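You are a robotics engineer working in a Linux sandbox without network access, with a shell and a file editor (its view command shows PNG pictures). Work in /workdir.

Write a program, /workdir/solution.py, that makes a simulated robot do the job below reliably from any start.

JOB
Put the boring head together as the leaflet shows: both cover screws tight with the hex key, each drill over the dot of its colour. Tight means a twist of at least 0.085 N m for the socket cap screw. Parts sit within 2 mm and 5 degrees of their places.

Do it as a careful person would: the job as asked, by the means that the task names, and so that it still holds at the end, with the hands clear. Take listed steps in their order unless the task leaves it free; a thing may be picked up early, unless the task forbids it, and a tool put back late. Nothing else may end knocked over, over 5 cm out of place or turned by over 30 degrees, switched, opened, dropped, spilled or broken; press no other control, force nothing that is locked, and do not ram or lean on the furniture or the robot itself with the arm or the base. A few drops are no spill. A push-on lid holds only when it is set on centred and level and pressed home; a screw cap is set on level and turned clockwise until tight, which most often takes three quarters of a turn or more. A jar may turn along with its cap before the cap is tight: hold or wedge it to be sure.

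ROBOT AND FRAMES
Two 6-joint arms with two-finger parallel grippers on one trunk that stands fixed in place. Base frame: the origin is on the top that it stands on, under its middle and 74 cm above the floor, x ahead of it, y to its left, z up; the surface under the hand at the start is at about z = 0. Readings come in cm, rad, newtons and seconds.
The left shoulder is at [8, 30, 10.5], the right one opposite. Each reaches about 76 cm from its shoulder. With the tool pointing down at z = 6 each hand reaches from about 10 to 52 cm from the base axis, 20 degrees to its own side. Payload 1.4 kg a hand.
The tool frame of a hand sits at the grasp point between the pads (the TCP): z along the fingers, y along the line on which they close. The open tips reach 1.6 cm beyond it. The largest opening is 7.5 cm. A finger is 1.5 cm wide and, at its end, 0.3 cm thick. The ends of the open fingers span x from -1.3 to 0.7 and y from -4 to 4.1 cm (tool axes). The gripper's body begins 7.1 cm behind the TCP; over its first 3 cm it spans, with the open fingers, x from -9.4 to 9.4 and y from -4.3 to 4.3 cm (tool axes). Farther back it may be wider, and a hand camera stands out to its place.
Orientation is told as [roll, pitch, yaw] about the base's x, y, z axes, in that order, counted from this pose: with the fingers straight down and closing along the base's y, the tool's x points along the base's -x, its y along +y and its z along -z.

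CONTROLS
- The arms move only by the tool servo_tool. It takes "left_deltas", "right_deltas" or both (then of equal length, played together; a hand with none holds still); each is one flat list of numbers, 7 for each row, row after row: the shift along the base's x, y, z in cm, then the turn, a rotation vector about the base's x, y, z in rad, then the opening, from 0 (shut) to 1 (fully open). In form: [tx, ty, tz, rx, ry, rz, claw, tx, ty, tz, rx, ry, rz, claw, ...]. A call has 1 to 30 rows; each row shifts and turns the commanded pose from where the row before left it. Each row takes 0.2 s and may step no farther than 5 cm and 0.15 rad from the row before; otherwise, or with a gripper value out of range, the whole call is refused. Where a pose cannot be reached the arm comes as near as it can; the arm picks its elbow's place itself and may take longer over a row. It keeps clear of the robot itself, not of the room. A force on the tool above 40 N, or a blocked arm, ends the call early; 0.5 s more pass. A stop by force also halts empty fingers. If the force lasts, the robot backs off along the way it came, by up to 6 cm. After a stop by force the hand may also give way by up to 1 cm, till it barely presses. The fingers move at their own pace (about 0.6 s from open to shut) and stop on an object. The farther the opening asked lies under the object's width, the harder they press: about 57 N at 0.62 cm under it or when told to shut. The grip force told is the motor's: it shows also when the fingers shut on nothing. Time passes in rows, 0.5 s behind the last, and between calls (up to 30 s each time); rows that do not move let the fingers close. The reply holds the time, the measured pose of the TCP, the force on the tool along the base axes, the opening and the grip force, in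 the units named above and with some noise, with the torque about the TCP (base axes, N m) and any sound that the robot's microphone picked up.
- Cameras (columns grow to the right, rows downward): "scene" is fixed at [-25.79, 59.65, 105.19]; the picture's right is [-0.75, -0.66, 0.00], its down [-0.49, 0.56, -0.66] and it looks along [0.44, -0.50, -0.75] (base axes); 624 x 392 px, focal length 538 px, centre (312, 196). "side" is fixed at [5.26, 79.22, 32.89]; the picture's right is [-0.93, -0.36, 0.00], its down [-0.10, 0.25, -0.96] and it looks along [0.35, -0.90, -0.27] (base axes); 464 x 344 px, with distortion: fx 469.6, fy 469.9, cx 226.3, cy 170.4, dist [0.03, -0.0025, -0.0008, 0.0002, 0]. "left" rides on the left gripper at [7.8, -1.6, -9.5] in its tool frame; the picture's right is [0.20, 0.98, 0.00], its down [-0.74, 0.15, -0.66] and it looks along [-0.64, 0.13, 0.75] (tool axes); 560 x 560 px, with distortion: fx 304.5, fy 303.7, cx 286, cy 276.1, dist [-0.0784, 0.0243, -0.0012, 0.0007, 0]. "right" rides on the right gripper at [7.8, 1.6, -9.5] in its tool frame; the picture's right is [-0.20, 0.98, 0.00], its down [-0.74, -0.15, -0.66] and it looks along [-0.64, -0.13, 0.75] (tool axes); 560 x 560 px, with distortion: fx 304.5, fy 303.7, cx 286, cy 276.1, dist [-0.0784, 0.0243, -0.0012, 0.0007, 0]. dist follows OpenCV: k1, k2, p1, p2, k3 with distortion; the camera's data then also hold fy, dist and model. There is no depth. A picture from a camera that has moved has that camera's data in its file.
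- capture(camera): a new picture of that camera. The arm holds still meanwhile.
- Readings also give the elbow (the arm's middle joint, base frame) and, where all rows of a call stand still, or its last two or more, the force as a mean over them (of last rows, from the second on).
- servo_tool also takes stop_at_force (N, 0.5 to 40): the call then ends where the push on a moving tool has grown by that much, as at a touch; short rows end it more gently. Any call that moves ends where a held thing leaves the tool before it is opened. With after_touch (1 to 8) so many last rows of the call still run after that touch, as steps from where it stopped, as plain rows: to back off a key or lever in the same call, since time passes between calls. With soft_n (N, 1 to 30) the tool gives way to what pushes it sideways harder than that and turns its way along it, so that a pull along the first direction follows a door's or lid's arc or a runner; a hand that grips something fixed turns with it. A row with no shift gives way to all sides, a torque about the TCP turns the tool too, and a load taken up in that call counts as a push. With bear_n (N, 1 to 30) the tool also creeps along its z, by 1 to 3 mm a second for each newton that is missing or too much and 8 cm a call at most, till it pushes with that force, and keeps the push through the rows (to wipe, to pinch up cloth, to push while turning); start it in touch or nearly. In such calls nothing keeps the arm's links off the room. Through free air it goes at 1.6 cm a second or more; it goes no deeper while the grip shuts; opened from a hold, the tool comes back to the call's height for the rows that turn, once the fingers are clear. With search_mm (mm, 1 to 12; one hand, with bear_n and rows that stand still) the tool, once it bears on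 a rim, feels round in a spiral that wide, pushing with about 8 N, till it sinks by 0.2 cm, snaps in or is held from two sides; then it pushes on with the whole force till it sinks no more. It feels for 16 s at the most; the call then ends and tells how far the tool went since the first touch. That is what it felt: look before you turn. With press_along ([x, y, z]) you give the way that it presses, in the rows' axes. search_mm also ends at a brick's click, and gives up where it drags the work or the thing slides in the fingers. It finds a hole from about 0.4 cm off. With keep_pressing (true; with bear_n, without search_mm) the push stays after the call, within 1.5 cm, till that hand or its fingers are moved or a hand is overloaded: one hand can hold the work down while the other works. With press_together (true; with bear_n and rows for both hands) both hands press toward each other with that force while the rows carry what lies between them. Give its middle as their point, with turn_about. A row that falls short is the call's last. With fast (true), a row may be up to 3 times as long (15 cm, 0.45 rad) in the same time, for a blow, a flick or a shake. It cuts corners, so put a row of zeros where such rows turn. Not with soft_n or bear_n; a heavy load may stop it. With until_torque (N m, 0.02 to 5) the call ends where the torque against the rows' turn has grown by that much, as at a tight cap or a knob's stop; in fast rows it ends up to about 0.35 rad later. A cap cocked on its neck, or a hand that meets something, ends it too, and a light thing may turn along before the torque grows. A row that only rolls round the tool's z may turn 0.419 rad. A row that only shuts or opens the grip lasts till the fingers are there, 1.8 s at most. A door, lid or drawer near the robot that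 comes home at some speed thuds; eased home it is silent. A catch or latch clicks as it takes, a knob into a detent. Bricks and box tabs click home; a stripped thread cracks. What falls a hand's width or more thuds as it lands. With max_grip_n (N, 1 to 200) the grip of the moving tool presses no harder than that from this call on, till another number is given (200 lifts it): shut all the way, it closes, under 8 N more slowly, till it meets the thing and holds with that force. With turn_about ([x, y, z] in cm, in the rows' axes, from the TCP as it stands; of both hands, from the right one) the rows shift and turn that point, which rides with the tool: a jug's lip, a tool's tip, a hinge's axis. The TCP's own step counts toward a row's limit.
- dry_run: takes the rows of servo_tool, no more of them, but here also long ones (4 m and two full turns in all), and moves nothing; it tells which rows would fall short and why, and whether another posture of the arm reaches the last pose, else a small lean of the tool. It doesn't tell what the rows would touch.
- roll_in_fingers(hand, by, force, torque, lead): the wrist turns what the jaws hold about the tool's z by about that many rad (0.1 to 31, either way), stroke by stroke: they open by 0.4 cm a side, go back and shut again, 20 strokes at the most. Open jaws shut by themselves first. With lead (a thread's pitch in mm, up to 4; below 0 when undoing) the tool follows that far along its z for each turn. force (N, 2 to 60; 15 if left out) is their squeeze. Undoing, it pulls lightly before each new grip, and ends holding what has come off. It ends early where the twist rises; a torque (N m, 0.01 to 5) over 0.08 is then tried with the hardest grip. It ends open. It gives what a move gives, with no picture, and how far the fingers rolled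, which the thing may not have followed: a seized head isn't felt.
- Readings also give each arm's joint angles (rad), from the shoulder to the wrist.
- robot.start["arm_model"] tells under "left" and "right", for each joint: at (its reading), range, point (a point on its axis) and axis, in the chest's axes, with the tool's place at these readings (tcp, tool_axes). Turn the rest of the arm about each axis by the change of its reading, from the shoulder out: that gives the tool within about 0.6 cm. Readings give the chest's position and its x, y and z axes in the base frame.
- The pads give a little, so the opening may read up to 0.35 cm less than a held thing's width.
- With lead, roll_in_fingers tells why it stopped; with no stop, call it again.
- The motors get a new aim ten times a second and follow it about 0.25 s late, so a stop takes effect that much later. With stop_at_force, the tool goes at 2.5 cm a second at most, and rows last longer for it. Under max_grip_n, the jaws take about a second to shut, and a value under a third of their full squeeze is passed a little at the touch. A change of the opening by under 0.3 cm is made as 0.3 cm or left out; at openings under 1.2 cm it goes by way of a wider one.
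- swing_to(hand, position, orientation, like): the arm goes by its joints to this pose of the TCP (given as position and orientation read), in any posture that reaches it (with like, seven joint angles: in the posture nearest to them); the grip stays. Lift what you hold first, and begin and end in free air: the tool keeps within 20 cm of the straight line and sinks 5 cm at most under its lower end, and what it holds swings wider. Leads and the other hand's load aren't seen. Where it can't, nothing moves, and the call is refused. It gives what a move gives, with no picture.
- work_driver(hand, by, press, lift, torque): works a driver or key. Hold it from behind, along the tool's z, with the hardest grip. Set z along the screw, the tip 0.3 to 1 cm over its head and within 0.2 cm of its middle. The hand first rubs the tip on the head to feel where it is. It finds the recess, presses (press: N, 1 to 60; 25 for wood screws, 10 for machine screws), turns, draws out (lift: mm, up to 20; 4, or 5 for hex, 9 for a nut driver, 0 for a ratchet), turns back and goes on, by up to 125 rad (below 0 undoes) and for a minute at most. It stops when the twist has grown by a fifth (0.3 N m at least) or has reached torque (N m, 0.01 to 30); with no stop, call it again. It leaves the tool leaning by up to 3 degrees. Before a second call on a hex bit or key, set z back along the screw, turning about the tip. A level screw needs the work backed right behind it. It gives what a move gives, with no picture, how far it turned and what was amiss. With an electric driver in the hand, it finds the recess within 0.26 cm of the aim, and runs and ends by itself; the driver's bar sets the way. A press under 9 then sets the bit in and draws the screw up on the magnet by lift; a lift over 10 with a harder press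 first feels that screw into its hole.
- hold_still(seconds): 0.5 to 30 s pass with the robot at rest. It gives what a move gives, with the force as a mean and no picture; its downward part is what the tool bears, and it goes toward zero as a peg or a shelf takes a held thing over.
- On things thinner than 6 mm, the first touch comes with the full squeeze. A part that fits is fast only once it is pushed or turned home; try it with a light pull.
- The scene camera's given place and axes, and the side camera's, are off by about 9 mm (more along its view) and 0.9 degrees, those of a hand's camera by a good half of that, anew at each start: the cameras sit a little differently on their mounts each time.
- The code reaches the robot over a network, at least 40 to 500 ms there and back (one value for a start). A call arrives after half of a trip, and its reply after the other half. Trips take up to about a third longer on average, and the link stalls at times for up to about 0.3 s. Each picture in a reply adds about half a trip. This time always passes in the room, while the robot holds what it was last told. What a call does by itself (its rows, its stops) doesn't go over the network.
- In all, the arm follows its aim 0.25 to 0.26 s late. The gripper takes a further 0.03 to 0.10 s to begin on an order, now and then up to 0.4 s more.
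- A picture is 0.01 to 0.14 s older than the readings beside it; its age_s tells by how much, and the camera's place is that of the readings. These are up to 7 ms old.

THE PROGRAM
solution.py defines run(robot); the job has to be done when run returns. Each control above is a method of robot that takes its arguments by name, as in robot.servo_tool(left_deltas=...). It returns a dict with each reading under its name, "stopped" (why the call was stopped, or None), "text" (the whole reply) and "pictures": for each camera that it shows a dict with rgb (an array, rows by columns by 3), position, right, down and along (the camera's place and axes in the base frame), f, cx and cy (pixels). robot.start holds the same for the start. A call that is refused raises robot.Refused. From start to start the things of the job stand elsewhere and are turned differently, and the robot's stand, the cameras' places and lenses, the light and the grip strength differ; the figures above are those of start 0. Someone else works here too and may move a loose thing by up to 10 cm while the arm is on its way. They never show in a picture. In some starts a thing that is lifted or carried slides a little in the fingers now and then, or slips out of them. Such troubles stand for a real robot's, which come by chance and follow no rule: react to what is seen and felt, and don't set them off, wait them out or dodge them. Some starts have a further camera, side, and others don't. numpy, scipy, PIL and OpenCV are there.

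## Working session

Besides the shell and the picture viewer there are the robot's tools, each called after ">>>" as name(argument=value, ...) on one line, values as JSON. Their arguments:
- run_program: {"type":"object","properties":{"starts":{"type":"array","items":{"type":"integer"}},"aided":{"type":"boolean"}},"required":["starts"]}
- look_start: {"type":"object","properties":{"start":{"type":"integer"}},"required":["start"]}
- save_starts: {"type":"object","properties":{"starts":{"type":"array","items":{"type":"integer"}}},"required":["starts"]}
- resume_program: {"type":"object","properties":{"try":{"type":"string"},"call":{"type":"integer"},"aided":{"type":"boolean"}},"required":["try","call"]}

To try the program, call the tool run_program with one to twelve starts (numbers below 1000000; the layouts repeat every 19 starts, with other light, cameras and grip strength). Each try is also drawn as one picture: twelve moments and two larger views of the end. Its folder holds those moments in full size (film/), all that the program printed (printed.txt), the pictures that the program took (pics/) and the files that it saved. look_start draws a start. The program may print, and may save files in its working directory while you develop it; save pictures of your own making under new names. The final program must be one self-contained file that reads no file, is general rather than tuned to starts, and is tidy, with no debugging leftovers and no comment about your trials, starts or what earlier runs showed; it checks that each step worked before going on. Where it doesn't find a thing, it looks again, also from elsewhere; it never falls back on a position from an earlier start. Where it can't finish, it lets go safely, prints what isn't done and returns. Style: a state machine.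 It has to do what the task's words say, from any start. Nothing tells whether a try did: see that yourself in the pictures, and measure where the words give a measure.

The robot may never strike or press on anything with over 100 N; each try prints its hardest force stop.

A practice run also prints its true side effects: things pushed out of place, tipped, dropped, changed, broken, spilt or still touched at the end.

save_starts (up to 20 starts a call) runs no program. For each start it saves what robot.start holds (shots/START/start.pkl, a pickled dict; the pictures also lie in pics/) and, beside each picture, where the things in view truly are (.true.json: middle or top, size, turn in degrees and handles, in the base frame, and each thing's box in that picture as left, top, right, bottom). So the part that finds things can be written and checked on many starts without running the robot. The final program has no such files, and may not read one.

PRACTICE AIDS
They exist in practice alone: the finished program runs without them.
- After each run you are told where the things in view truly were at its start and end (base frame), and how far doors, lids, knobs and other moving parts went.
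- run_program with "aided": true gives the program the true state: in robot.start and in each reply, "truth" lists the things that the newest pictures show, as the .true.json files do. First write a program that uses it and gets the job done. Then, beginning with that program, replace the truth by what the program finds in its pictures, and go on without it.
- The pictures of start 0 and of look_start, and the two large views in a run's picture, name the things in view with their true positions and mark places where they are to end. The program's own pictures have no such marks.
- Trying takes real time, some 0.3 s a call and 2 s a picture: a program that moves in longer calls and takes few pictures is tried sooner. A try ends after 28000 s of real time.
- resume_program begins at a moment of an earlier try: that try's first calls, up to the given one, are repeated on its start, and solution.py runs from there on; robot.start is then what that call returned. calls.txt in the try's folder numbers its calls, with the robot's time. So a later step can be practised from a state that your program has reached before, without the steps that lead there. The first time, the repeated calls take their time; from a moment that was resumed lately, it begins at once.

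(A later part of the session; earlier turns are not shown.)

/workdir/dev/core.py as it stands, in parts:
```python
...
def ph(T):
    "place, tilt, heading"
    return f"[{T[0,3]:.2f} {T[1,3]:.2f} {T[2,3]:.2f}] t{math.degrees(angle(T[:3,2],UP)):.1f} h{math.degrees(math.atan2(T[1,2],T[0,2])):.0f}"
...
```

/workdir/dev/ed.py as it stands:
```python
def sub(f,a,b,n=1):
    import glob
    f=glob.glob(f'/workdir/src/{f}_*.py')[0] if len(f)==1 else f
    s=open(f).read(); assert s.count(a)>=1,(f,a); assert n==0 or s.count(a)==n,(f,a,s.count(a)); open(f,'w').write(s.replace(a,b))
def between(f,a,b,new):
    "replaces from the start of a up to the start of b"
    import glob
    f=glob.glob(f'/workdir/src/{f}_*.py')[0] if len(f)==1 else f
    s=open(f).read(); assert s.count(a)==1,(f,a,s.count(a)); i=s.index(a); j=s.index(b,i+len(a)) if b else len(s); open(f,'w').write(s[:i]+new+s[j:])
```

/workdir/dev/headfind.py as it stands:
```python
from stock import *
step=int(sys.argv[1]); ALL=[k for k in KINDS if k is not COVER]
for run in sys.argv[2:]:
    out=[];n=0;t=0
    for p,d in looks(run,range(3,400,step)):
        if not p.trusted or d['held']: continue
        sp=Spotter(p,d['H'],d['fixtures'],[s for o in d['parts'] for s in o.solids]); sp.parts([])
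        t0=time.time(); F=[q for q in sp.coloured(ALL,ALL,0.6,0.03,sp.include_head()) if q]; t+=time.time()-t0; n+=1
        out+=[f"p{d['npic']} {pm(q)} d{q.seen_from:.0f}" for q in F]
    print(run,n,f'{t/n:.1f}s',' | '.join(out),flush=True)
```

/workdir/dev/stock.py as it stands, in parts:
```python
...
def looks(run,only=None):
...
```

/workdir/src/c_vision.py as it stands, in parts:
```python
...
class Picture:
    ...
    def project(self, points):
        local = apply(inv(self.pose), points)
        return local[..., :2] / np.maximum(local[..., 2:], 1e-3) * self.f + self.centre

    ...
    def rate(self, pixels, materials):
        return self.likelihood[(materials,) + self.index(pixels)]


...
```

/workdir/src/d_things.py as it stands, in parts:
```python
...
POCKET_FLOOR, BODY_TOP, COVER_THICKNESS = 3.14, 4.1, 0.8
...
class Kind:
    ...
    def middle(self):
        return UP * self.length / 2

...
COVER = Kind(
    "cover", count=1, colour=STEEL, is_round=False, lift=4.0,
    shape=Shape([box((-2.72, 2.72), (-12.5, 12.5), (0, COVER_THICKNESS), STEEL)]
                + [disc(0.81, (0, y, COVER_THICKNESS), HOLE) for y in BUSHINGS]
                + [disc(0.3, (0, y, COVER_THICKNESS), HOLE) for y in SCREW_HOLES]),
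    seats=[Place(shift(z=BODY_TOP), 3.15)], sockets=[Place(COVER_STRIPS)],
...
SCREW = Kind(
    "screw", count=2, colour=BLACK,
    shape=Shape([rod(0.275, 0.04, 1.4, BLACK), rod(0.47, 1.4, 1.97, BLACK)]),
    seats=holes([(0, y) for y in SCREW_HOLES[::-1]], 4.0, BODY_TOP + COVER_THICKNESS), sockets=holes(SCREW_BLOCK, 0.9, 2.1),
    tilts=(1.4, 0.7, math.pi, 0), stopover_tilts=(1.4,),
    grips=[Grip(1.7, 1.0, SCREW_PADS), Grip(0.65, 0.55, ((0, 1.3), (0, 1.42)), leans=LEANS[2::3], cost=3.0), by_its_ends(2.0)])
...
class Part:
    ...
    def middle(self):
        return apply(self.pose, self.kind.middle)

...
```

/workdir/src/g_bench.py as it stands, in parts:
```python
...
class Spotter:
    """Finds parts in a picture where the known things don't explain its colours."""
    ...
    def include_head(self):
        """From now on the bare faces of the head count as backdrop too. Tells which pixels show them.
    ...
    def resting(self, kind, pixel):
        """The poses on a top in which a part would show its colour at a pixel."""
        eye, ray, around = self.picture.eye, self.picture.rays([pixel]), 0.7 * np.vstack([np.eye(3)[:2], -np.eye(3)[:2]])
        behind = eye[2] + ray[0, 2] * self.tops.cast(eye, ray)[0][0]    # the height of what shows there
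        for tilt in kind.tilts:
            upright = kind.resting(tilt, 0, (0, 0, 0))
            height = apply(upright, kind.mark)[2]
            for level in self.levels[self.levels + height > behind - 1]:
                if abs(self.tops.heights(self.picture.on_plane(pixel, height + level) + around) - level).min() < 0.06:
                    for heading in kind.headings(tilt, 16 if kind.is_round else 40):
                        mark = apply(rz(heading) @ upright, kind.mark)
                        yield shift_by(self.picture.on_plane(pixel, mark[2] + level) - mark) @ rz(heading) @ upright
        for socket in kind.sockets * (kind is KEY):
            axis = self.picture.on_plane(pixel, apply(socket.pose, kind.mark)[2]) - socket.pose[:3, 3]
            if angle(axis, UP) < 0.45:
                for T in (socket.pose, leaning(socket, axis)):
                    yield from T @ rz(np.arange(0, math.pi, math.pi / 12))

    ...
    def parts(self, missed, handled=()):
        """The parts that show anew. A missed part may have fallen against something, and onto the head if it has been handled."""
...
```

```bash
cd /workdir && sed -n 100,362p src/d_things.py
```

```text
@dataclass(eq=False)
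class Kind:
    """A kind of part. Its frame has the origin at the middle of its foot and z up its axis, as it stands in its place."""
    name: str
    count: int
    shape: Shape
    colour: int         # the material by which it is spotted
    seats: list         # where it belongs in the housing
    sockets: list       # where the racks hold it
    tilts: tuple        # the tilts of its axis at which it can rest on a flat top, the likeliest first
    stopover_tilts: tuple
    grips: list
    lift: float = 3.6   # how far straight up from a place the hand begins and ends
    is_round: bool = True
    on_end: tuple = ()  # the tilts at which it rests a quarter turn round, on one end of its handle

    def __post_init__(self):
        """Where there is little room, each grip can also be taken with the fingers barely open."""
        self.grips += [replace(grip, spare=0.5, cost=grip.cost + 2.5) for grip in self.grips]

    @cached_property
    def length(self):
        return float(self.shape.outline[:, 2].max())

    @property
    def middle(self):
        return UP * self.length / 2

    @cached_property
    def mark(self):
        """The middle of what shows its colour."""
        return self.shape.frames[self.shape.materials[:-1] == self.colour, :3, 3].mean(0)

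    def headings(self, tilt, count):
        """The ways that it can be turned on a top, as far as they look different."""
        return np.arange(count if 0 < tilt < math.pi or not self.is_round else 1) * 2 * math.pi / count

    def resting(self, tilt, heading, place):
        """Its pose at rest on a top, with its middle over a place."""
        T = rz(heading) @ ry(tilt) @ rz(math.pi / 2 * (tilt in self.on_end))
        middle = apply(T, self.middle)
        return shift(place[0] - middle[0], place[1] - middle[1], place[2] - apply(T, self.shape.outline)[:, 2].min()) @ T

    def nearest_rest(self, T, level):
        """Its pose at rest on a top of some height that comes nearest to the pose T."""
        place = (*apply(T, self.middle)[:2], level)
        rests = [self.resting(tilt, heading_of(T) if self.is_round else yaw_of(spun @ inv(self.resting(tilt, 0, place))), place)
                 for tilt in self.tilts for spun in ([T] if self.is_round else self.spins(T))]
        return min(rests, key=lambda rest: self.turn_between(rest, T))

    def turn_between(self, A, B):
        return norm(difference(self.aligned(A, B), B)[3:])

    def spins(self, T):
        """The pose T in each of the spins about its axis in which it looks the same and may be held."""
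        if not self.is_round:
            return T @ rz(np.array([0, math.pi]))
        tilt = tilt_of(T)
        level = shift_by(T[:3, 3]) @ rz(heading_of(T)) @ ry(tilt)
        return level @ rz(np.arange(0, 2 * math.pi, math.pi / 12 if math.sin(tilt) < 0.3 else math.pi))

    def aligned(self, T, like):
        """The pose T, spun about its axis to come as near to the pose like as it can while it looks the same."""
        if self.is_round:
            return shift_by(T[:3, 3]) @ turn_onto(like[:3, 2], T[:3, 2]) @ shift_by(-like[:3, 3]) @ like
        return T if T[:3, 1] @ like[:3, 1] > 0 else T @ rz(math.pi)


def holes(spots, floor, top):
    return [Place(shift(*spot, floor), top - floor) for spot in spots]


def by_its_ends(length):
    """The grip for a part that lies along a wall."""
    turns = [rz(a) @ ry(math.pi / 2) for a in (math.pi / 2, -math.pi / 2)]
    return Grip(length / 2, length, ((0, 1.2), (0, 1.42)), turns, LEANS[8:21], spare=0.9, cost=3.0)


def drill_kind(name, colour):
    return Kind(
        name, count=3, colour=colour,
        shape=Shape([rod(0.49, 0, 2.55, STEEL), rod(0.34, 2.55, 5.25, colour), rod(0.39, 5.25, 5.45, STEEL), rod(0.08, 5.45, 5.7, STEEL)]),
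        seats=DRILL_SEATS, sockets=holes(DRILL_RACK, 1.2, 2.5),
        tilts=(0, 1.6), stopover_tilts=(0, 1.6),
        grips=[Grip(4.4, 0.8, ((0, 0.3), (0, 1.15))), Grip(1.8, 0.98, ((0, 1.15),), cost=3.0), by_its_ends(5.7)])


DRILL_SEATS = holes([(0, y) for y in BUSHINGS], 5.3, 7.3)
TIGHT_SCREW_FOOT = 3.5
KEY_PLAY = 0.22     # in a socket: it makes the key lean in a shallow one
CROSSWISE = (rz(math.pi / 2),)
# A key that lies flat can be taken by either end of its handle.
HANDLE_ENDS = [rz(a) @ ry(math.pi / 2) @ shift(y=y) for a in (math.pi / 2, -math.pi / 2) for y in (-2.6, 2.6)]
TIP_IN_SIGHT = tuple(LEANS[LEANS > 0.2])    # the leans at which the fingers don't hide the key's shaft from the camera
SCREW_PADS = ((0, 1.25), (0.3, 1.35), (-0.3, 1.35))
# Held by its handle, the key has its axis through the wrist's centre, so that the arm stays put while it turns the key.
HANDLE_GRIP = Grip(8.2, 1.35, ((-1.5, -2.5),), CROSSWISE, (0.2,), spare=2.0)

SHUT = Grip(0.0, 0.0, (), spare=0.0)

SPINDLE = Kind(
    "spindle", count=6, colour=BRASS,
    shape=Shape([rod(0.49, 0, 1.08, STEEL), rod(1.66, 1.08, 1.84, BRASS), rod(0.79, 1.84, 5.17, STEEL), disc(0.49, (0, 0, 5.17), HOLE)]),
    seats=holes([(0, y) for y in BUSHINGS[::-1]], 2.08, POCKET_FLOOR), sockets=holes(SPINDLE_RACK, 1.1, 2.1),
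    tilts=(0, 0.78, 1.78), stopover_tilts=(0, 0.78, 1.78),
    grips=[Grip(3.9, 1.57, ((0, 0.3), (0, 0.9))), Grip(1.46, 3.3, ((0, 1.1),), cost=3.0), by_its_ends(5.17)])
COVER = Kind(
    "cover", count=1, colour=STEEL, is_round=False, lift=4.0,
    shape=Shape([box((-2.72, 2.72), (-12.5, 12.5), (0, COVER_THICKNESS), STEEL)]
                + [disc(0.81, (0, y, COVER_THICKNESS), HOLE) for y in BUSHINGS]
                + [disc(0.3, (0, y, COVER_THICKNESS), HOLE) for y in SCREW_HOLES]),
    seats=[Place(shift(z=BODY_TOP), 3.15)], sockets=[Place(COVER_STRIPS)],
    tilts=(0,), stopover_tilts=(),
    grips=[Grip(0.45, 5.44, ((0, 1.25), (0.3, 1.25)), CROSSWISE, spare=2.0)])
SCREW = Kind(
    "screw", count=2, colour=BLACK,
    shape=Shape([rod(0.275, 0.04, 1.4, BLACK), rod(0.47, 1.4, 1.97, BLACK)]),
    seats=holes([(0, y) for y in SCREW_HOLES[::-1]], 4.0, BODY_TOP + COVER_THICKNESS), sockets=holes(SCREW_BLOCK, 0.9, 2.1),
    tilts=(1.4, 0.7, math.pi, 0), stopover_tilts=(1.4,),
    grips=[Grip(1.7, 1.0, SCREW_PADS), Grip(0.65, 0.55, ((0, 1.3), (0, 1.42)), leans=LEANS[2::3], cost=3.0), by_its_ends(2.0)])
KEY = Kind(
    "key", count=1, colour=YELLOW, is_round=False, lift=5.8,
    shape=Shape([rod(0.28, 0.07, 7.2, STEEL)] + Shape(rounded_box((0.8, 3.6, 0.9), 0.4, YELLOW)).placed(shift(z=8.1))),
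    seats=[], sockets=holes([KEY_BLOCK], 1.1, 3.9) + holes(SCREW_BLOCK, 1.2, 2.1),
    tilts=(1.56, 1.15, 1.58, 1.9, math.pi, 0), on_end=(1.15, 1.58), stopover_tilts=(1.56, 1.15, math.pi),
    grips=[HANDLE_GRIP,
           Grip(8.1, 1.55, ((0, 0.6),), CROSSWISE, TIP_IN_SIGHT, spare=2.0, cost=3.0),
           Grip(8.1, 1.75, ((0, 1.2),), HANDLE_ENDS, spare=2.0, cost=3.0),
           Grip(3.4, 0.55, ((0, 1.2),), leans=tuple(LEANS + math.pi), spare=2.0, cost=7.0)])
RED_DRILL, BLACK_DRILL = drill_kind("red drill", RED), drill_kind("black drill", BLACK)
PIN = Kind(
    "index pin", count=1, colour=BRASS,
    shape=Shape([rod(0.375, 0, 1.83, BRASS), rod(0.68, 1.83, 3.45, BRASS), rod(0.22, 3.45, 4.9, BRASS)]),
    seats=holes([(0, PIN_HOLE)], 2.27, BODY_TOP), sockets=holes([PIN_BLOCK], 0.9, 2.3),
    tilts=(0, 1.42, 1.85), stopover_tilts=(0, 1.42),
    grips=[Grip(2.75, 1.36, ((0, 0.9), (0, 1.1))), Grip(4.3, 0.5, ((0, 1.1),), cost=2.0), by_its_ends(4.9)])
KINDS = (SPINDLE, COVER, SCREW, KEY, RED_DRILL, BLACK_DRILL, PIN)


class Housing:
    """The body of the head. It stands loose on the mat, and its seats go with it when it slides."""

    def __init__(self):
        self.pose = np.eye(4)
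        own = {seat: replace(seat, housing=self) for kind in KINDS for seat in kind.seats}
        self.seats = {kind: [own[seat] for seat in kind.seats] for kind in KINDS}

    @property
    def solids(self):
        return HOUSING.placed(self.pose)

    def slides(self, pivot):
        """The twists about a pivot by which a push may slide it, as columns."""
        return np.array([(0.3, 0, 0, 0, 0, 0), (0, 0.3, 0, 0, 0, 0), 0.02 * np.r_[np.cross(UP, pivot - self.pose[:3, 3]), UP]]).T


@dataclass(eq=False)
class Part:
    """A part with its pose in the kit's frame, or in the tool frame while it is held."""
    kind: Kind
    pose: np.ndarray
    seen_from: float = math.inf     # the distance from which its pose was measured
    seat: Place = None      # where it sits in the housing, once it does
    doubts: int = 0         # how many pictures in a row have not shown it there
    tight: bool = False

    @property
    def solids(self):
        return self.kind.shape.placed(self.pose)

    @property
    def middle(self):
        return apply(self.pose, self.kind.middle)

    def update(self, pose, seen_from, housing):
        """Takes over a measured pose, and notes whether that is one of its seats."""
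        self.pose, self.seen_from, self.doubts, self.seat = pose, seen_from, 0, None
        for seat in housing.seats[self.kind]:
            gaps = apply(pose, self.kind.shape.outline) - apply(self.kind.aligned(seat.pose, pose), self.kind.shape.outline)
            if seen_from < 30 and norm(gaps[:, :2]).mean() < 0.2 and -0.7 < gaps[:, 2].max() < 0.16:
                self.seat = seat


# ---------------------------------------------------------------------------
# The gripper, in the tool frame; a finger's y counts outward from its inner face
# ---------------------------------------------------------------------------

FULL_OPENING = 7.5
# Cross-sections of a finger from its tip to its root: z, x of its front and back edges, x of its ridge, and its thickness there.
FINGER_SECTIONS = ((1.6, 0.55, -0.48, 0.6, 0.26), (0.2, 0.7, -1.75, 0.6, 0.5), (-1.96, 0.95, -3.7, 0.6, 1.1),
                   (-3.6, 1.15, -6.0, 0.6, 1.85), (-5.3, 1.3, -10.5, 0.6, 3.0))
FINGER_OUTLINE = np.array([(-3.7, 0.13, -1.96), (-1.75, 0, 0.2), (-0.48, 0, 1.58), (0.53, 0.01, 1.6),
                           (0.61, 0.26, 1.6), (0.61, 0.75, -1.13), (0.61, 1.6, -3.18)])
FINGER_OUTLINE_POINTS = (20, 20, 10, 4, 30, 30)
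FINGER_CORNERS = np.array([[(front, 0, z), (ridge, thick, z), (back, 0.15 + thick * 0.25, z), (back, 0, z)]
                           for z, front, back, ridge, thick in FINGER_SECTIONS])
WRIST_BALLS = np.array([(3.5, 0, 0, 4.0), (7.0, 0, 0, 4.0), (0, 0, 7.4, 5.0), (0, 0, 0, 4.5)])


def both_fingers(points, width):
    points = points + (0, width / 2, 0)
    return np.array([points, points * (1, -1, 1)])


def finger_skin():
    """Points on a finger's surface, closer together toward its tip, each with the berth that it should be given."""
    rows = []
    for lower, upper, spacing in zip(FINGER_CORNERS, FINGER_CORNERS[1:], (0.45, 0.7, 1.0, 1.3)):
        for ring in np.linspace(lower, upper, math.ceil((lower[0, 2] - upper[0, 2]) / spacing), endpoint=False):
            for a, b in zip(ring, np.roll(ring, -1, 0)):
                rows.extend(np.linspace(a, b, math.ceil(norm(b - a) / spacing), endpoint=False))
    points = np.array(rows)
    return points, np.interp(-points[:, 2], (-1.6, 0, 5), (0, 0.08, 0.5))


FINGER_SKIN, FINGER_BERTH = finger_skin()


def gripper_balls(width, mount):
    """Balls, as rows of x, y, z and radius, that cover the fingers, the gripper's body and its camera."""
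    fingers = np.c_[both_fingers(FINGER_SKIN, width).reshape(-1, 3), np.tile(FINGER_BERTH, 2)]
    rail = [(x, y, -6.6, 1.7) for x in np.linspace(-10, 0.3, 6) for y in np.linspace(-1, 1, 6) * max(4.3, width / 2 + 2)]
    motor = [(-4.4, 0, z, 3.8) for z in (-10, -13)]
    camera = [(*point, 2.1) for point in np.linspace((0, 0, -9.5), mount[:3, 3] + (0.7, 0, -0.8), 5)]
    return np.vstack([fingers, rail, motor, camera])


def hide_behind_gripper(picture, width):
    """Shortens the sight of a picture, whose pose is in the tool frame, where the gripper is in the way."""
    rows, cols = picture.sight.shape
    rays = picture.rays(np.moveaxis(np.mgrid[0.5:rows:2, 0.5:cols:2][::-1], 0, -1)).astype(np.float32)
    sight = np.full(rays.shape[:2], FAR, np.float32)
    pieces = [both_fingers(FINGER_CORNERS[k:k + 2].reshape(-1, 3), width) for k in range(len(FINGER_CORNERS) - 1)]
    body = np.array([(x, y, z) for x in (-11, 1.4) for y in (-8, 8) for z in (-8, -5.0)])
    for corners in [finger for pair in pieces for finger in pair] + [body]:
        pixels = picture.project(corners) / 2
        (u0, v0), (u1, v1) = pixels.min(0).clip(0).astype(int), pixels.max(0).clip(0, FAR).astype(int) + 2
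        planes = ConvexHull(corners).equations
        toward = rays[v0:v1, u0:u1] @ planes[:, :3].T + 1e-9
        meets = -(planes[:, :3] @ picture.eye + planes[:, 3]) / toward
        enter, leave = np.where(toward < 0, meets, 0).max(-1), np.where(toward > 0, meets, FAR).min(-1)
        sight[v0:v1, u0:u1] = np.minimum(sight[v0:v1, u0:u1], np.where(enter < leave, enter, FAR))
    sight = cv2.resize(cv2.erode(sight, np.ones((3, 3))), (cols, rows), interpolation=cv2.INTER_NEAREST)
    picture.sight = np.minimum(picture.sight, sight)


class FingerOutline:
    """The edges of the two fingers that the hand's own camera sees against the background."""

    def __init__(self, width):
        steps = np.concatenate([k + (np.arange(n) + 0.5) / n for k, n in enumerate(FINGER_OUTLINE_POINTS)])
        k = steps.astype(int)
        tangents = FINGER_OUTLINE[k + 1] - FINGER_OUTLINE[k]
        self.points = both_fingers(FINGER_OUTLINE[k] + tangents * (steps - k)[:, None], width).reshape(-1, 3)
        self.tangents = np.vstack([tangents, tangents * (-1, 1, -1)])

    def visible_edges(self, picture, T, others):
        world = apply(T, self.points)
        along = picture.project(world + 0.01 * self.tangents @ T[:3, :3].T) - picture.project(world)
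        return self.points, unit(along) @ QUARTER_TURN, np.array([[BACKGROUND], [FINGER]]).repeat(len(world), 1)
```

```bash
cd /workdir && ls runs | tail -60 | tr '\n' ' '; cat dev/stock.py; tail -5 ~/.bash_history 2>/dev/null; ls -t /tmp/bash_jobs.$UID | head -3
```

```text
033_start82 033_start83 033_start84 033_start85 033_start86 033_start87 033_start89 033_start94 033_start97 034_start100 034_start88 034_start90 034_start92 034_start93 034_start95 034_start96 034_start98 034_start99 036_start82 036_start83 036_start84 036_start85 036_start86 036_start87 036_start88 036_start89 036_start92 037_start82 037_start83 037_start84 037_start85 037_start86 037_start87 037_start88 037_start89 037_start93 038_start83 038_start84 038_start85 038_start86 038_start88 038_start93 038_start95 039_start101 039_start102 039_start103 039_start104 039_start105 039_start106 039_start107 039_start108 039_start109 040_start110 040_start111 040_start112 040_start113 040_start114 040_start115 040_start116 040_start117 from e4 import *
Dev.draw=False; Dev.verbose=0
KN={k.name:k for k in KINDS}
def unpack(l,H): return [Part(KN[n],T,seat=None if i is None else H.seats[KN[n]][i],tight=t) for n,T,i,t in l]
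def looks(run,only=None):
    f=open((glob.glob(f'/workdir/runs/{run}*/looks.pkl')+glob.glob(f'/workdir/v/{run}*/looks.pkl'))[0],'rb'); L={}
    while True:
        try: d=pickle.load(f); L[d['n']]=d
        except EOFError: break
    first=min(L)
    for i,(name,kw,r) in enumerate(records(run)):
        if i>max(L): return
        if i in L and name=='capture' and (only is None or L[i]['npic'] in only):
            d=L[i]; p=Picture(r['pictures'][d['hand']],d['tint']); p.pose=d['mount']; hide_behind_gripper(p,d['width']); p.pose=d['pose']; p.trusted=d['trusted']
            H=Housing(); H.pose=d.get('housing',np.eye(4)); d['H']=H; d['around']=d['fixtures']; d['parts']=unpack(d['parts'],H); d['truth']=unpack(d['truth'],H); d['fixtures']=BOARD.solids+H.solids+d['fixtures']
            if d['held']: d['fixtures']=d['fixtures']+KN[d['held'][0]].shape.placed(d['held'][1])
            yield p,d
if __name__=='__main__':
  rows=[]; rnd=np.random.default_rng(0)
  for run in sys.argv[2:]:
    for p,d in looks(run):
        if d['held'] or not p.trusted: continue
        for q in d['parts']:
            if q.kind is COVER and q.seat: continue
            real=any(t.kind is q.kind and norm(t.middle-q.middle)<1.0 for t in d['truth']) or q.kind is KEY
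            oth=d['fixtures']+[s for o in d['parts'] if o is not q for s in o.solids]
            dist=norm(q.middle-p.eye)
            if dist>45: continue
            f=fit_resting(q.kind,q.pose,0.4,d['H'],p,oth,(4,2,1))
            if f.count>=10: rows.append((q.kind.name,'seat' if q.seat else 'real' if real else 'false',f.count,f.support,dist,run,d['npic']))
            if not q.seat and real and f.count>=10:
                a=rnd.uniform(0,6.28); f=fit_resting(q.kind,shift(4*math.cos(a),4*math.sin(a))@q.pose,0.4,d['H'],p,oth,(4,2,1))
                if f.count>=10: rows.append((q.kind.name,'null',f.count,f.support,dist,run,d['npic']))
  pickle.dump(rows,open(sys.argv[1],'wb'))
5f48209e892a
```

```bash
cd /workdir/dev && time V=1 python screwfind.py 2 040_start116 038_start83 038_start84 038_start85 038_start86 038_start88 038_start93 038_start95 2>&1 | cut -c1-1500
```

```text
040_start116 p5 screw[-13.7  24.    1.8]t40!=[-13.3  24.3   1.3]t80 | p7 screw[ 11.3 -21.1   1.8]t41!=[ 11.8 -21.3   1.3]t80 | p19 screw[ 11.2 -20.8   1.8]t40!=[ 11.8 -21.3   1.3]t80 | p27 screw[ 10.7 -20.4   1.8]t40!=[ 11.8 -21.3   1.3]t80 | p77 miss[ 11.8 -21.3   1.3]t80 | p79 screw[ 12.2 -22.7   1.8]t40!=[ 13.4 -23.4   1.3]t80 | p81 screw[ 13.3 -23.5   1.8]t40!=[ 13.4 -23.4   1.3]t80 | p109 screw[  0.3 -11.7   5.8]t19!=[  0.7 -11.5   5.3]t80 | p127 miss[  1.  -12.1   5.3]t80
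038_start83 
038_start84 p9 FALSE screw[-14.   18.5   1.3]t80 | p9 FALSE screw[-7.5  3.9  1.3]t80 | p9 miss[-14.   23.5   1.3]t80 | p17 miss[-14.   23.5   1.3]t80 | p103 FALSE screw[-7.5  3.8  1.3]t80 | p103 FALSE screw[  1.6 -20.6   1.3]t80 | p103 miss[-7.5  8.8  1.3]t80 | p105 miss[-7.5  8.8  1.3]t80 | p109 miss[ 0.  -6.2  5. ]t0 | p131 miss[  2.  -15.3   1.3]t80 | p135 miss[  2.  -15.3   1.3]t80
038_start85 p11 screw[-7.6 -1.1  1.5]t62!=[-7.  -1.6  1.3]t80 | p37 FALSE screw[ 5.7 33.3  1.5]t63 | p83 screw[0.9 9.8 5.3]t80!=[0.2 9.5 5.9]t0 | p89 screw[0.2 9.4 5.7]t19!=[0.2 9.5 5.9]t0
038_start86 p67 miss[ -6.6 -12.7   1.3]t80 | p73 miss[-13.  -26.5   1.3]t80 | p97 miss[-11.1 -11.5   1.3]t80 | p99 screw[-2.4 11.8  5.7]t13!=[-2.2 11.8  5.9]t0 | p101 miss[-2.2 11.8  5.9]t0 | p107 FALSE screw[ 0.4 14.2  2. ]t143 | p107 miss[-2.2 11.8  5.9]t0 | p111 miss[-8.  10.6  1.3]t80 | p119 screw[-0.1 10.   5.6]t3!=[-0.5  9.9  5.9]t0 | p123 screw[-0.6  9.9  5.7]t22!=[-0.5  9.9  5.9]t0 | p135 screw[ 0.3 10.7  5.3]t64!=[-0.5  9.9  5.9]t0 | p137 screw[-0.4 10.   5.8]t40!=[-0.5  9.9  5.9]t0
038_start88 p5 FALSE screw[-6.3 11.6  1.3]t80 | p5 FALSE screw[-9.3 11.1  1.3]t80 | p5 miss[-6.3 16.6  1.3]t80 | p5 miss[-9.3 16.1  1.3]t80 | p17 FALSE screw[-6.3 11.6  1.4]t84 | p17 miss[-6.3 16.6  1.3]t80 | p27 FALSE screw[-6.4 11.2  1.8]t40 | p27 miss[-6.3 16.6  1.3]t80 | p27 miss[-9.3 16.1  1.3]t80 | p35 FALSE screw[-9.4 11.1  1.3]t80 | p35 FALSE screw[-6.3 11.6  1.3]t80 | p35 miss[-6.3 16.6  1.3]t80 | p47 FALSE screw[-6.6 12.1  1.6]t127 | p47 miss[-6.3 16.6  1.3]t80 | p47 miss[-9.3 16.1  1.3]t80 | p71 miss[-6.3 16.6  1.3]t80 | p71 miss[-9.3 16.1  1.3]t80 | p75 miss[ 0.  -6.2  5. ]t0 | p77 miss[ 0.  -6.2  5. ]t0 | p79 miss[-6.3 16.6  1.3]t80 | p83 miss[-13.   16.6   1.3]t80 | p85 miss[-13.   16.6   1.3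]t80 | p89 miss[ 0.2 16.2  5. ]t0 | p99 miss[ 0.1 -6.2  5. ]t0 | p115 miss[ 0.2 16.2  5. ]t0 | p117 miss[ 0.1 -6.2  5. ]t0 | p121 miss[ 0.2 16.2  5. ]t0 | p127 miss[ 0.2 16.2  5. ]t0 | p127 miss[ 0.1 -6.2  5. ]t0 | p133 miss[ 0.2 16.2  5. ]t0 | p133 miss[ 0.1 -6.2  5. ]t0 | p137 miss[ 0.1 -6.2  5. ]t0
038_start93 p41 FALSE screw[-13.5   4.2   1.3]t80 | p41 miss[-8.5  4.2  1.3]t80 | p47 FALSE screw[-13.5   4.2   1.3]t80 | p47 miss[-8.5  4.2  1.3]t80 | p53 FALSE screw[-13.5   4.3   1.3]t80 | p53 miss[-8.5  4.2  1.3]t80 | p61 miss[-8.5  4.2  1.3]t80 | p65 miss[  5.  -11.2   5. ]t0 | p93 FALSE screw[-13.   11.6   1.3]t80 | p93 miss[-8.  11.6  1.3]t80 | p95 FALSE screw[-13.   11.6   1.3]t80 | p95 miss[-8.  11.6  1.3]t80 | p99 miss[ 5.3 11.2  5. ]t0 | p119 miss[  5.1 -11.2   5. ]t0 | p135 miss[ 5.3 11.2  5. ]t0 | p135 miss[  5.1 -11.2   5. ]t0
038_start95 p21 screw[-16.4   7.5   1.8]t40!=[-16.5   7.7   0.9]t39 | p95 screw[-0.9 10.8  5.6]t68!=[-1.2 10.6  5.9]t0 | p99 screw[-1.3 10.5  5.9]t21!=[-1.2 10.6  5.9]t0 | p101 screw[-1.1 10.6  5.7]t17!=[-1.2 10.6  5.9]t0 | p107 miss[-5.5 10.   1.3]t80 | p113 miss[-13.2  21.7   1.3]t80 | p117 screw[-1.5 12.1  5.5]t105!=[-1.9 12.3  5.9]t0 | p119 screw[-1.4 12.2  5.8]t40!=[-1.9 12.3  5.9]t0 | p121 screw[-1.6 12.   5.1]t1!=[-1.9 12.3  5.9]t0 | p123 screw[-1.8 12.2  5.8]t13!=[-1.9 12.3  5.9]t0
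{'ok': 41, 'wrong': 8, 'false': 18, 'miss': 32, 'okH': 23, 'wrongH': 15, 'missH': 21} 131 0.54s
real	1m44.707s
user	1m34.120s
sys	0m10.546s
```

```bash
cd /workdir/dev && PYTHONPATH=$PYTHONPATH:. python /tmp/a.py 038_start86:99,101,119,123 038_start95:99,101,123 2>&1 | cut -c1-220
```

```text
99 screw[-2.2 11.8  5.9]t0 d22 rate 163 s0.83 n21 st0.1 [-2.20 11.80 4.86] t0.0 h38
 blob [ 0.66 -0.17] 122 1.00 1.00
101 screw[-2.2 11.8  5.9]t0 d24 rate 0 s0.82 n57 st0.7 [-2.15 11.82 4.86] t0.4 h-155
 blob [ 4.39 10.33] 561 1.00 0.34
119 screw[-0.5  9.9  5.9]t0 d15 rate 0 s0.83 n47 st0.5 [-0.50 9.89 4.86] t0.3 h-115
 blob [-2.27 10.53] 1025 1.00 0.84
    0 1184 [0.99 10.47 4.36] t80.2 h23 -> [0.89 10.64 4.24] t71.2 h11 s0.48 n46 st1.7 room-0.39
    1 573 [3.04 12.52 4.36] t80.2 h-113 -> [3.00 12.53 4.40] t73.7 h-112 s0.57 n38 st1.4 room-0.29
    2 432 [2.42 12.61 4.36] t80.2 h-90 -> [2.57 12.65 4.63] t84.8 h-91 s0.56 n38 st1.6 room-0.19
    3 421 [3.42 9.92 4.36] t80.2 h135 -> [3.42 10.08 4.17] t67.3 h136 s0.49 n37 st1.9 room-0.34
123 screw[-0.5  9.9  5.9]t0 d24 rate 305 s0.81 n57 st1.8 [-0.49 9.89 4.86] t0.4 h-160
 blob [ 0.63 -0.39] 264 1.00 1.00
99 screw[-1.2 10.6  5.9]t0 d16 rate 0 s0.82 n26 st0.4 [-1.11 10.57 4.86] t0.1 h-33
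 blob [-2.59 11.98] 638 1.00 1.00
101 screw[-1.2 10.6  5.9]t0 d28 rate 273 s0.84 n61 st0.7 [-1.08 10.56 4.86] t0.3 h121
 blob [-1.58  2.51] 190 1.00 1.00
123 screw[-1.9 12.3  5.9]t0 d14 rate 611 s0.81 n69 st1.2 [-1.77 12.16 4.88] t0.2 h85
 blob [-2.72  9.51] 317 1.00 0.99
 blob [  1.03 -14.74] 133 1.00 1.00
```

View /workdir/v/m.png

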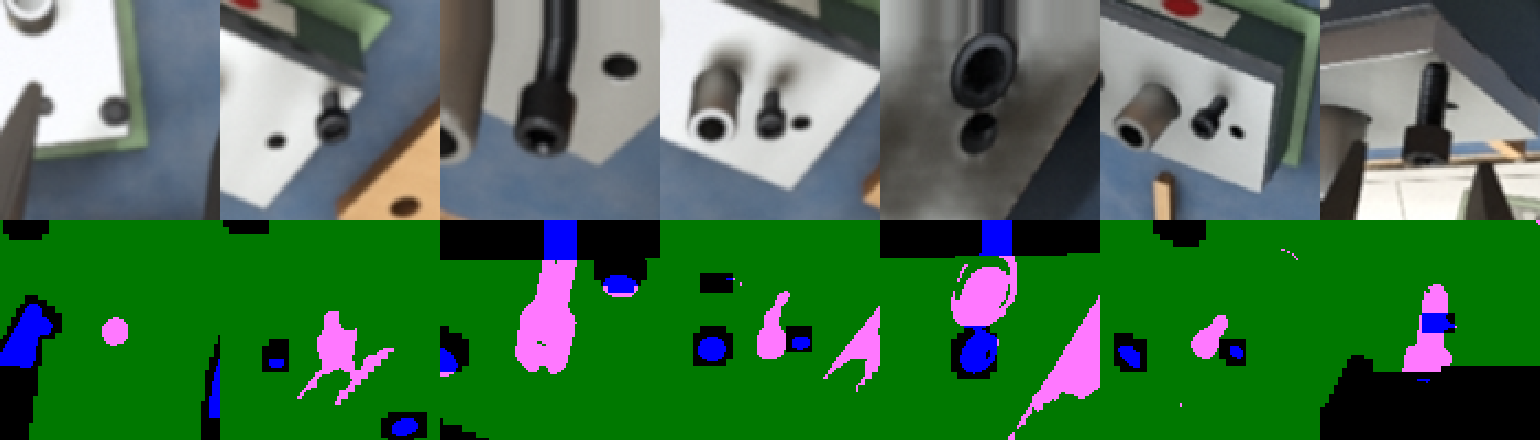

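```bash
cd /workdir/dev && cat > /tmp/b.py <<'E'
from stock import *
for p,d in looks('038_start86',[123]):
    sp=Spotter(p,d['H'],d['fixtures'],[s for o in d['parts'] if o.kind is not SCREW or o.seat or o.middle[2]<2.5 for s in o.solids]); sp.parts([])
    region=sp.include_head()
    tr=[t for t in d['truth'] if t.kind is SCREW and t.middle[2]>5.2][0]
    print(sp.levels, BODY_TOP, COVER_THICKNESS, SCREW.tilts, SCREW.mark, [ph(o.pose) for o in d['parts'] if o.kind is COVER])
    c=p.project(tr.middle)
    for T in sp.resting(SCREW,c): print(ph(T), sp.rate(SCREW,T,0.5)[0])
E
PYTHONPATH=$PYTHONPATH:. python /tmp/b.py; grep -n "def heights" -A12 ../src/c_vision.py; cat core.py | head -30
```

```text
[ 0.   0.6  0.9  1.4  1.8  2.1  2.3  2.5  3.1  3.7  3.9  4.1  4.8 10. ] 4.1 0.8 (1.4, 0.7, 3.141592653589793, 0) [0.  0.  1.2] ['[0.14 0.12 3.97] t0.6 h112']
154:    def heights(self, places):
155-        """How high the solids reach over places, given by rows that begin with x and y."""
156-        eye = UP * FAR / 2
157-        rays = unit(np.c_[places[:, :2], np.zeros(len(places))] - eye)
158-        return (eye[2] + rays[:, 2] * self.cast(eye, rays)[0]).clip(0)
159-
160-    def distance(self, points, limit):
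161-        """How far points are from the nearest solid, up to a limit; below zero inside it."""
162-        flat = points.reshape(-1, 3)
163-        nearest = np.full(len(flat), float(limit))
164-        x, y, z = np.ascontiguousarray(flat.T)
165-        for is_round, frame, size, _ in self.solids:
166-            if size.min() < 0.02:
import glob,pickle,sys,os,time
for _f in sorted(glob.glob('/workdir/src/[a-y]_*.py')):
    exec(compile(open(_f).read(),_f,'exec'),globals())
np.set_printoptions(precision=2,suppress=True,linewidth=170)
cv2.setNumThreads(1)
from mont import mont
ORIG={0:(37.5,-5),3:(32.5,5),18:(32.5,5),4:(32.5,-10),5:(37.5,0),7:(32.5,-5),9:(37.5,10),10:(32.5,10),13:(32.5,10),15:(32.5,10),16:(37.5,-5)}
def overlay(pic,fits,scale=1,crop=None):
    im=cv2.resize((255*(pic.rgb[:,:,::-1]/255)**0.75).astype(np.uint8),None,fx=scale,fy=scale,interpolation=cv2.INTER_CUBIC)
    for fit in fits:
        if not hasattr(fit,'marks'): mark(fit)
        for p,px,s in fit.marks:
            if p!=id(pic): continue
            for q,w in zip(px,s):
                c=tuple(np.rint((q+0.5)*scale-0.5).astype(int)); cv2.circle(im,c,0 if scale<3 else 1,(0,255,0) if w>0.4 else (0,0,255),-1)
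    if crop is not None: x0,y0,x1,y1=[int(max(0,c)*scale) for c in crop]; im=im[y0:y1,x0:x1]
    return im
def mark(fit): fit.marks=[(id(m.picture),m.picture.project(apply(fit.pose,m.points)),m.found(fit.pose)) for m in fit.matches]
def ph(T):
    "place, tilt, heading"
    return f"[{T[0,3]:.2f} {T[1,3]:.2f} {T[2,3]:.2f}] t{math.degrees(angle(T[:3,2],UP)):.1f} h{math.degrees(math.atan2(T[1,2],T[0,2])):.0f}"
def dd(A,B):
    d=difference(A,B); return f"{d[:3]} {np.degrees(d[3:]).round(1)}"
```

```bash
cd /workdir/dev && python - <<'E'
from ed import *
sub('g',"- level).min() < 0.06:","- level).min() < 0.18:")
E
PYTHONPATH=$PYTHONPATH:. python /tmp/a.py 038_start86:99,101,119,123 038_start95:99,101,123 2>&1 | cut -c1-220; time V=1 python screwfind.py 2 040_start116 038_start85 038_start86 038_start95 2>&1 | cut -c1-1500
```

```text
99 screw[-2.2 11.8  5.9]t0 d22 rate 163 s0.83 n21 st0.1 [-2.20 11.80 4.86] t0.0 h38
 blob [ 0.66 -0.17] 122 1.00 1.00
    0 165 [-2.24 11.79 4.76] t0.0 h0 -> [-2.20 11.80 4.86] t0.0 h37 s0.83 n21 st0.2 room0.25
    1 161 [-2.28 11.79 6.77] t180.0 h0 -> [-2.31 11.79 6.87] t179.9 h-22 s0.76 n26 st0.2 room0.25
    2 111 [-3.36 11.79 4.95] t40.1 h0 -> [-3.20 12.25 5.04] t39.9 h-24 s0.53 n52 st3.0 room0.40
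    3 107 [-3.30 11.33 4.95] t40.1 h22 -> [-3.11 11.19 5.04] t40.0 h34 s0.51 n52 st1.5 room0.33
101 screw[-2.2 11.8  5.9]t0 d24 rate 0 s0.82 n57 st0.7 [-2.15 11.82 4.86] t0.4 h-155
 blob [ 4.39 10.33] 561 1.00 0.34
119 screw[-0.5  9.9  5.9]t0 d15 rate 0 s0.83 n47 st0.5 [-0.50 9.89 4.86] t0.3 h-115
 blob [-2.27 10.53] 1025 1.00 0.84
    0 1286 [-0.08 10.04 5.06] t80.2 h23 -> [-0.31 9.95 5.17] t80.1 h25 s0.51 n73 st1.1 room0.25
    1 1184 [0.99 10.47 4.36] t80.2 h23 -> [0.89 10.64 4.24] t71.2 h11 s0.48 n46 st1.7 room-0.39
    2 1179 [0.81 10.42 4.95] t40.1 h-158 -> [0.72 10.40 5.05] t39.8 h-157 s0.52 n45 st0.8 room0.29
    3 965 [0.47 10.67 4.95] t40.1 h-135 -> [0.74 10.44 5.05] t39.9 h-155 s0.55 n42 st2.5 room0.29
123 screw[-0.5  9.9  5.9]t0 d24 rate 305 s0.81 n57 st1.8 [-0.49 9.89 4.86] t0.4 h-160
 blob [ 0.63 -0.39] 264 1.00 1.00
    0 331 [-1.28 9.68 5.06] t80.2 h23 -> [-1.34 9.59 5.16] t80.3 h24 s0.60 n71 st0.4 room0.25
    1 326 [-1.24 9.64 4.95] t40.1 h22 -> [-1.36 9.61 5.04] t39.8 h18 s0.57 n72 st0.9 room0.27
    2 321 [-0.42 9.90 4.76] t0.0 h0 -> [-0.49 9.89 4.86] t0.4 h-158 s0.83 n57 st1.9 room0.22
    3 293 [-1.30 9.93 4.95] t40.1 h0 -> [-1.37 9.64 5.04] t39.8 h16 s0.58 n72 st2.0 room0.27
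99 screw[-1.2 10.6  5.9]t0 d16 rate 0 s0.82 n26 st0.4 [-1.11 10.57 4.86] t0.1 h-33
 blob [-2.59 11.98] 638 1.00 1.00
    0 818 [0.00 11.02 4.95] t40.1 h-158 -> [-0.01 11.15 5.04] t39.8 h-152 s0.54 n41 st0.9 room0.06
    1 805 [-0.17 11.44 4.95] t40.1 h-135 -> [-0.09 11.11 5.05] t40.3 h-152 s0.65 n42 st2.1 room0.06
    2 769 [-1.07 10.55 4.76] t0.0 h0 -> [-1.11 10.57 4.86] t0.1 h-26 s0.82 n25 st0.2 room0.02
    3 759 [-0.81 10.75 6.77] t180.0 h0 -> [-0.89 10.65 6.87] t179.6 h74 s0.56 n58 st1.1 room0.02
101 screw[-1.2 10.6  5.9]t0 d28 rate 273 s0.84 n61 st0.7 [-1.08 10.56 4.86] t0.3 h121
 blob [-1.58  2.51] 190 1.00 1.00
    0 263 [-0.95 10.50 4.76] t0.0 h0 -> [-1.07 10.55 4.86] t0.3 h121 s0.84 n61 st0.8 room0.01
    1 253 [-1.46 10.68 5.06] t80.2 h-23 -> [-1.59 10.77 5.16] t80.3 h-24 s0.66 n67 st0.7 room0.04
    2 249 [-1.58 10.76 4.95] t40.1 h-23 -> [-1.36 10.68 5.05] t40.1 h-26 s0.63 n56 st1.0 room0.07
    3 201 [-1.41 11.01 4.95] t40.1 h-45 -> [-1.35 10.69 5.05] t40.1 h-28 s0.63 n56 st2.2 room0.07
123 screw[-1.9 12.3  5.9]t0 d14 rate 611 s0.81 n69 st1.2 [-1.77 12.16 4.88] t0.2 h85
 blob [-2.72  9.51] 317 1.00 0.99
    0 583 [-1.72 12.26 4.95] t40.1 h-45 -> [-2.16 12.42 5.06] t39.9 h-34 s0.67 n75 st2.3 room0.08
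    1 574 [-1.43 11.88 4.76] t0.0 h0 -> [-1.73 12.13 4.86] t0.3 h93 s0.81 n68 st1.7 room0.01
    2 519 [-1.72 12.00 4.95] t40.1 h-23 -> [-2.13 12.40 5.06] t40.0 h-34 s0.68 n74 st2.6 room0.07
    3 375 [2.07 9.12 5.06] t80.2 h135 -> [1.84 9.18 5.16] t80.2 h130 s0.43 n27 st1.0 room0.04
 blob [  1.03 -14.74] 133 1.00 1.00
040_start116 p5 screw[-13.7  24.    1.8]t40!=[-13.3  24.3   1.3]t80 | p7 screw[ 11.3 -21.1   1.8]t41!=[ 11.8 -21.3   1.3]t80 | p19 screw[ 11.2 -20.8   1.8]t40!=[ 11.8 -21.3   1.3]t80 | p27 screw[ 10.7 -20.4   1.8]t40!=[ 11.8 -21.3   1.3]t80 | p77 miss[ 11.8 -21.3   1.3]t80 | p79 screw[ 12.2 -22.7   1.8]t40!=[ 13.4 -23.4   1.3]t80 | p81 screw[ 13.3 -23.5   1.8]t40!=[ 13.4 -23.4   1.3]t80 | p109 screw[  0.3 -11.7   5.8]t19!=[  0.7 -11.5   5.3]t80 | p127 miss[  1.  -12.1   5.3]t80
038_start85 p11 screw[-7.6 -1.1  1.5]t62!=[-7.  -1.6  1.3]t80 | p37 FALSE screw[ 5.7 33.3  1.5]t63 | p83 screw[0.9 9.8 5.3]t80!=[0.2 9.5 5.9]t0 | p87 screw[1.  9.8 5.3]t80!=[0.2 9.5 5.9]t0
038_start86 p67 miss[ -6.6 -12.7   1.3]t80 | p73 miss[-13.  -26.5   1.3]t80 | p97 miss[-11.1 -11.5   1.3]t80 | p101 miss[-2.2 11.8  5.9]t0 | p107 FALSE screw[ 0.4 14.2  2. ]t143 | p107 miss[-2.2 11.8  5.9]t0 | p111 miss[-8.  10.6  1.3]t80 | p119 screw[-0.1 10.   5.6]t3!=[-0.5  9.9  5.9]t0 | p135 screw[-0.4 10.   5.8]t40!=[-0.5  9.9  5.9]t0
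038_start95 p21 screw[-16.4   7.5   1.8]t40!=[-16.5   7.7   0.9]t39 | p107 miss[-5.5 10.   1.3]t80 | p113 miss[-13.2  21.7   1.3]t80
{'ok': 36, 'wrong': 8, 'false': 2, 'miss': 7, 'okH': 33, 'wrongH': 5, 'missH': 3} 90 0.46s
real	0m58.055s
user	0m51.844s
sys	0m6.363s
```

```bash
cd /workdir/dev && (time python headfind.py 9 040_start110 040_start111 040_start112 040_start113 > /tmp/h1.txt 2>&1 & time python headfind.py 9 040_start114 040_start115 040_start116 040_start117 > /tmp/h2.txt 2>&1; wait); cut -c1-900 /tmp/h1.txt /tmp/h2.txt
```

```text
040_start110 10 1.0s 
040_start111 14 2.0s p3 screw[ 9.5 12.3  1.5]t96 d28 | p48 black drill[-0.1 -3.8  5.8]t56 d28
040_start112 13 1.1s p210 black drill[ -0.4 -32.3   4.1]t117 d18
040_start113 14 0.9s p21 screw[ 9.  18.8  1.3]t80 d38
040_start114 12 0.9s 
040_start115 15 1.0s 
040_start116 18 1.0s p21 black drill[  7.6 -10.9   1.8]t76 d34 | p57 screw[ 1.3 -0.1  4. ]t40 d17 | p93 screw[  0.7 -11.5   5.3]t80 d33 | p120 screw[  0.7 -11.6   5.3]t80 d23 | p129 screw[  0.9 -12.2   5.3]t80 d26 | p138 screw[  0.9 -12.1   5.3]t80 d27 | p147 screw[  0.9 -12.2   5.3]t80 d23
040_start117 8 1.2s p3 screw[8.  5.  1.3]t80 d32
real	1m10.966s
user	1m2.890s
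sys	0m6.186s

real	1m21.754s
user	1m12.942s
sys	0m6.867s
```

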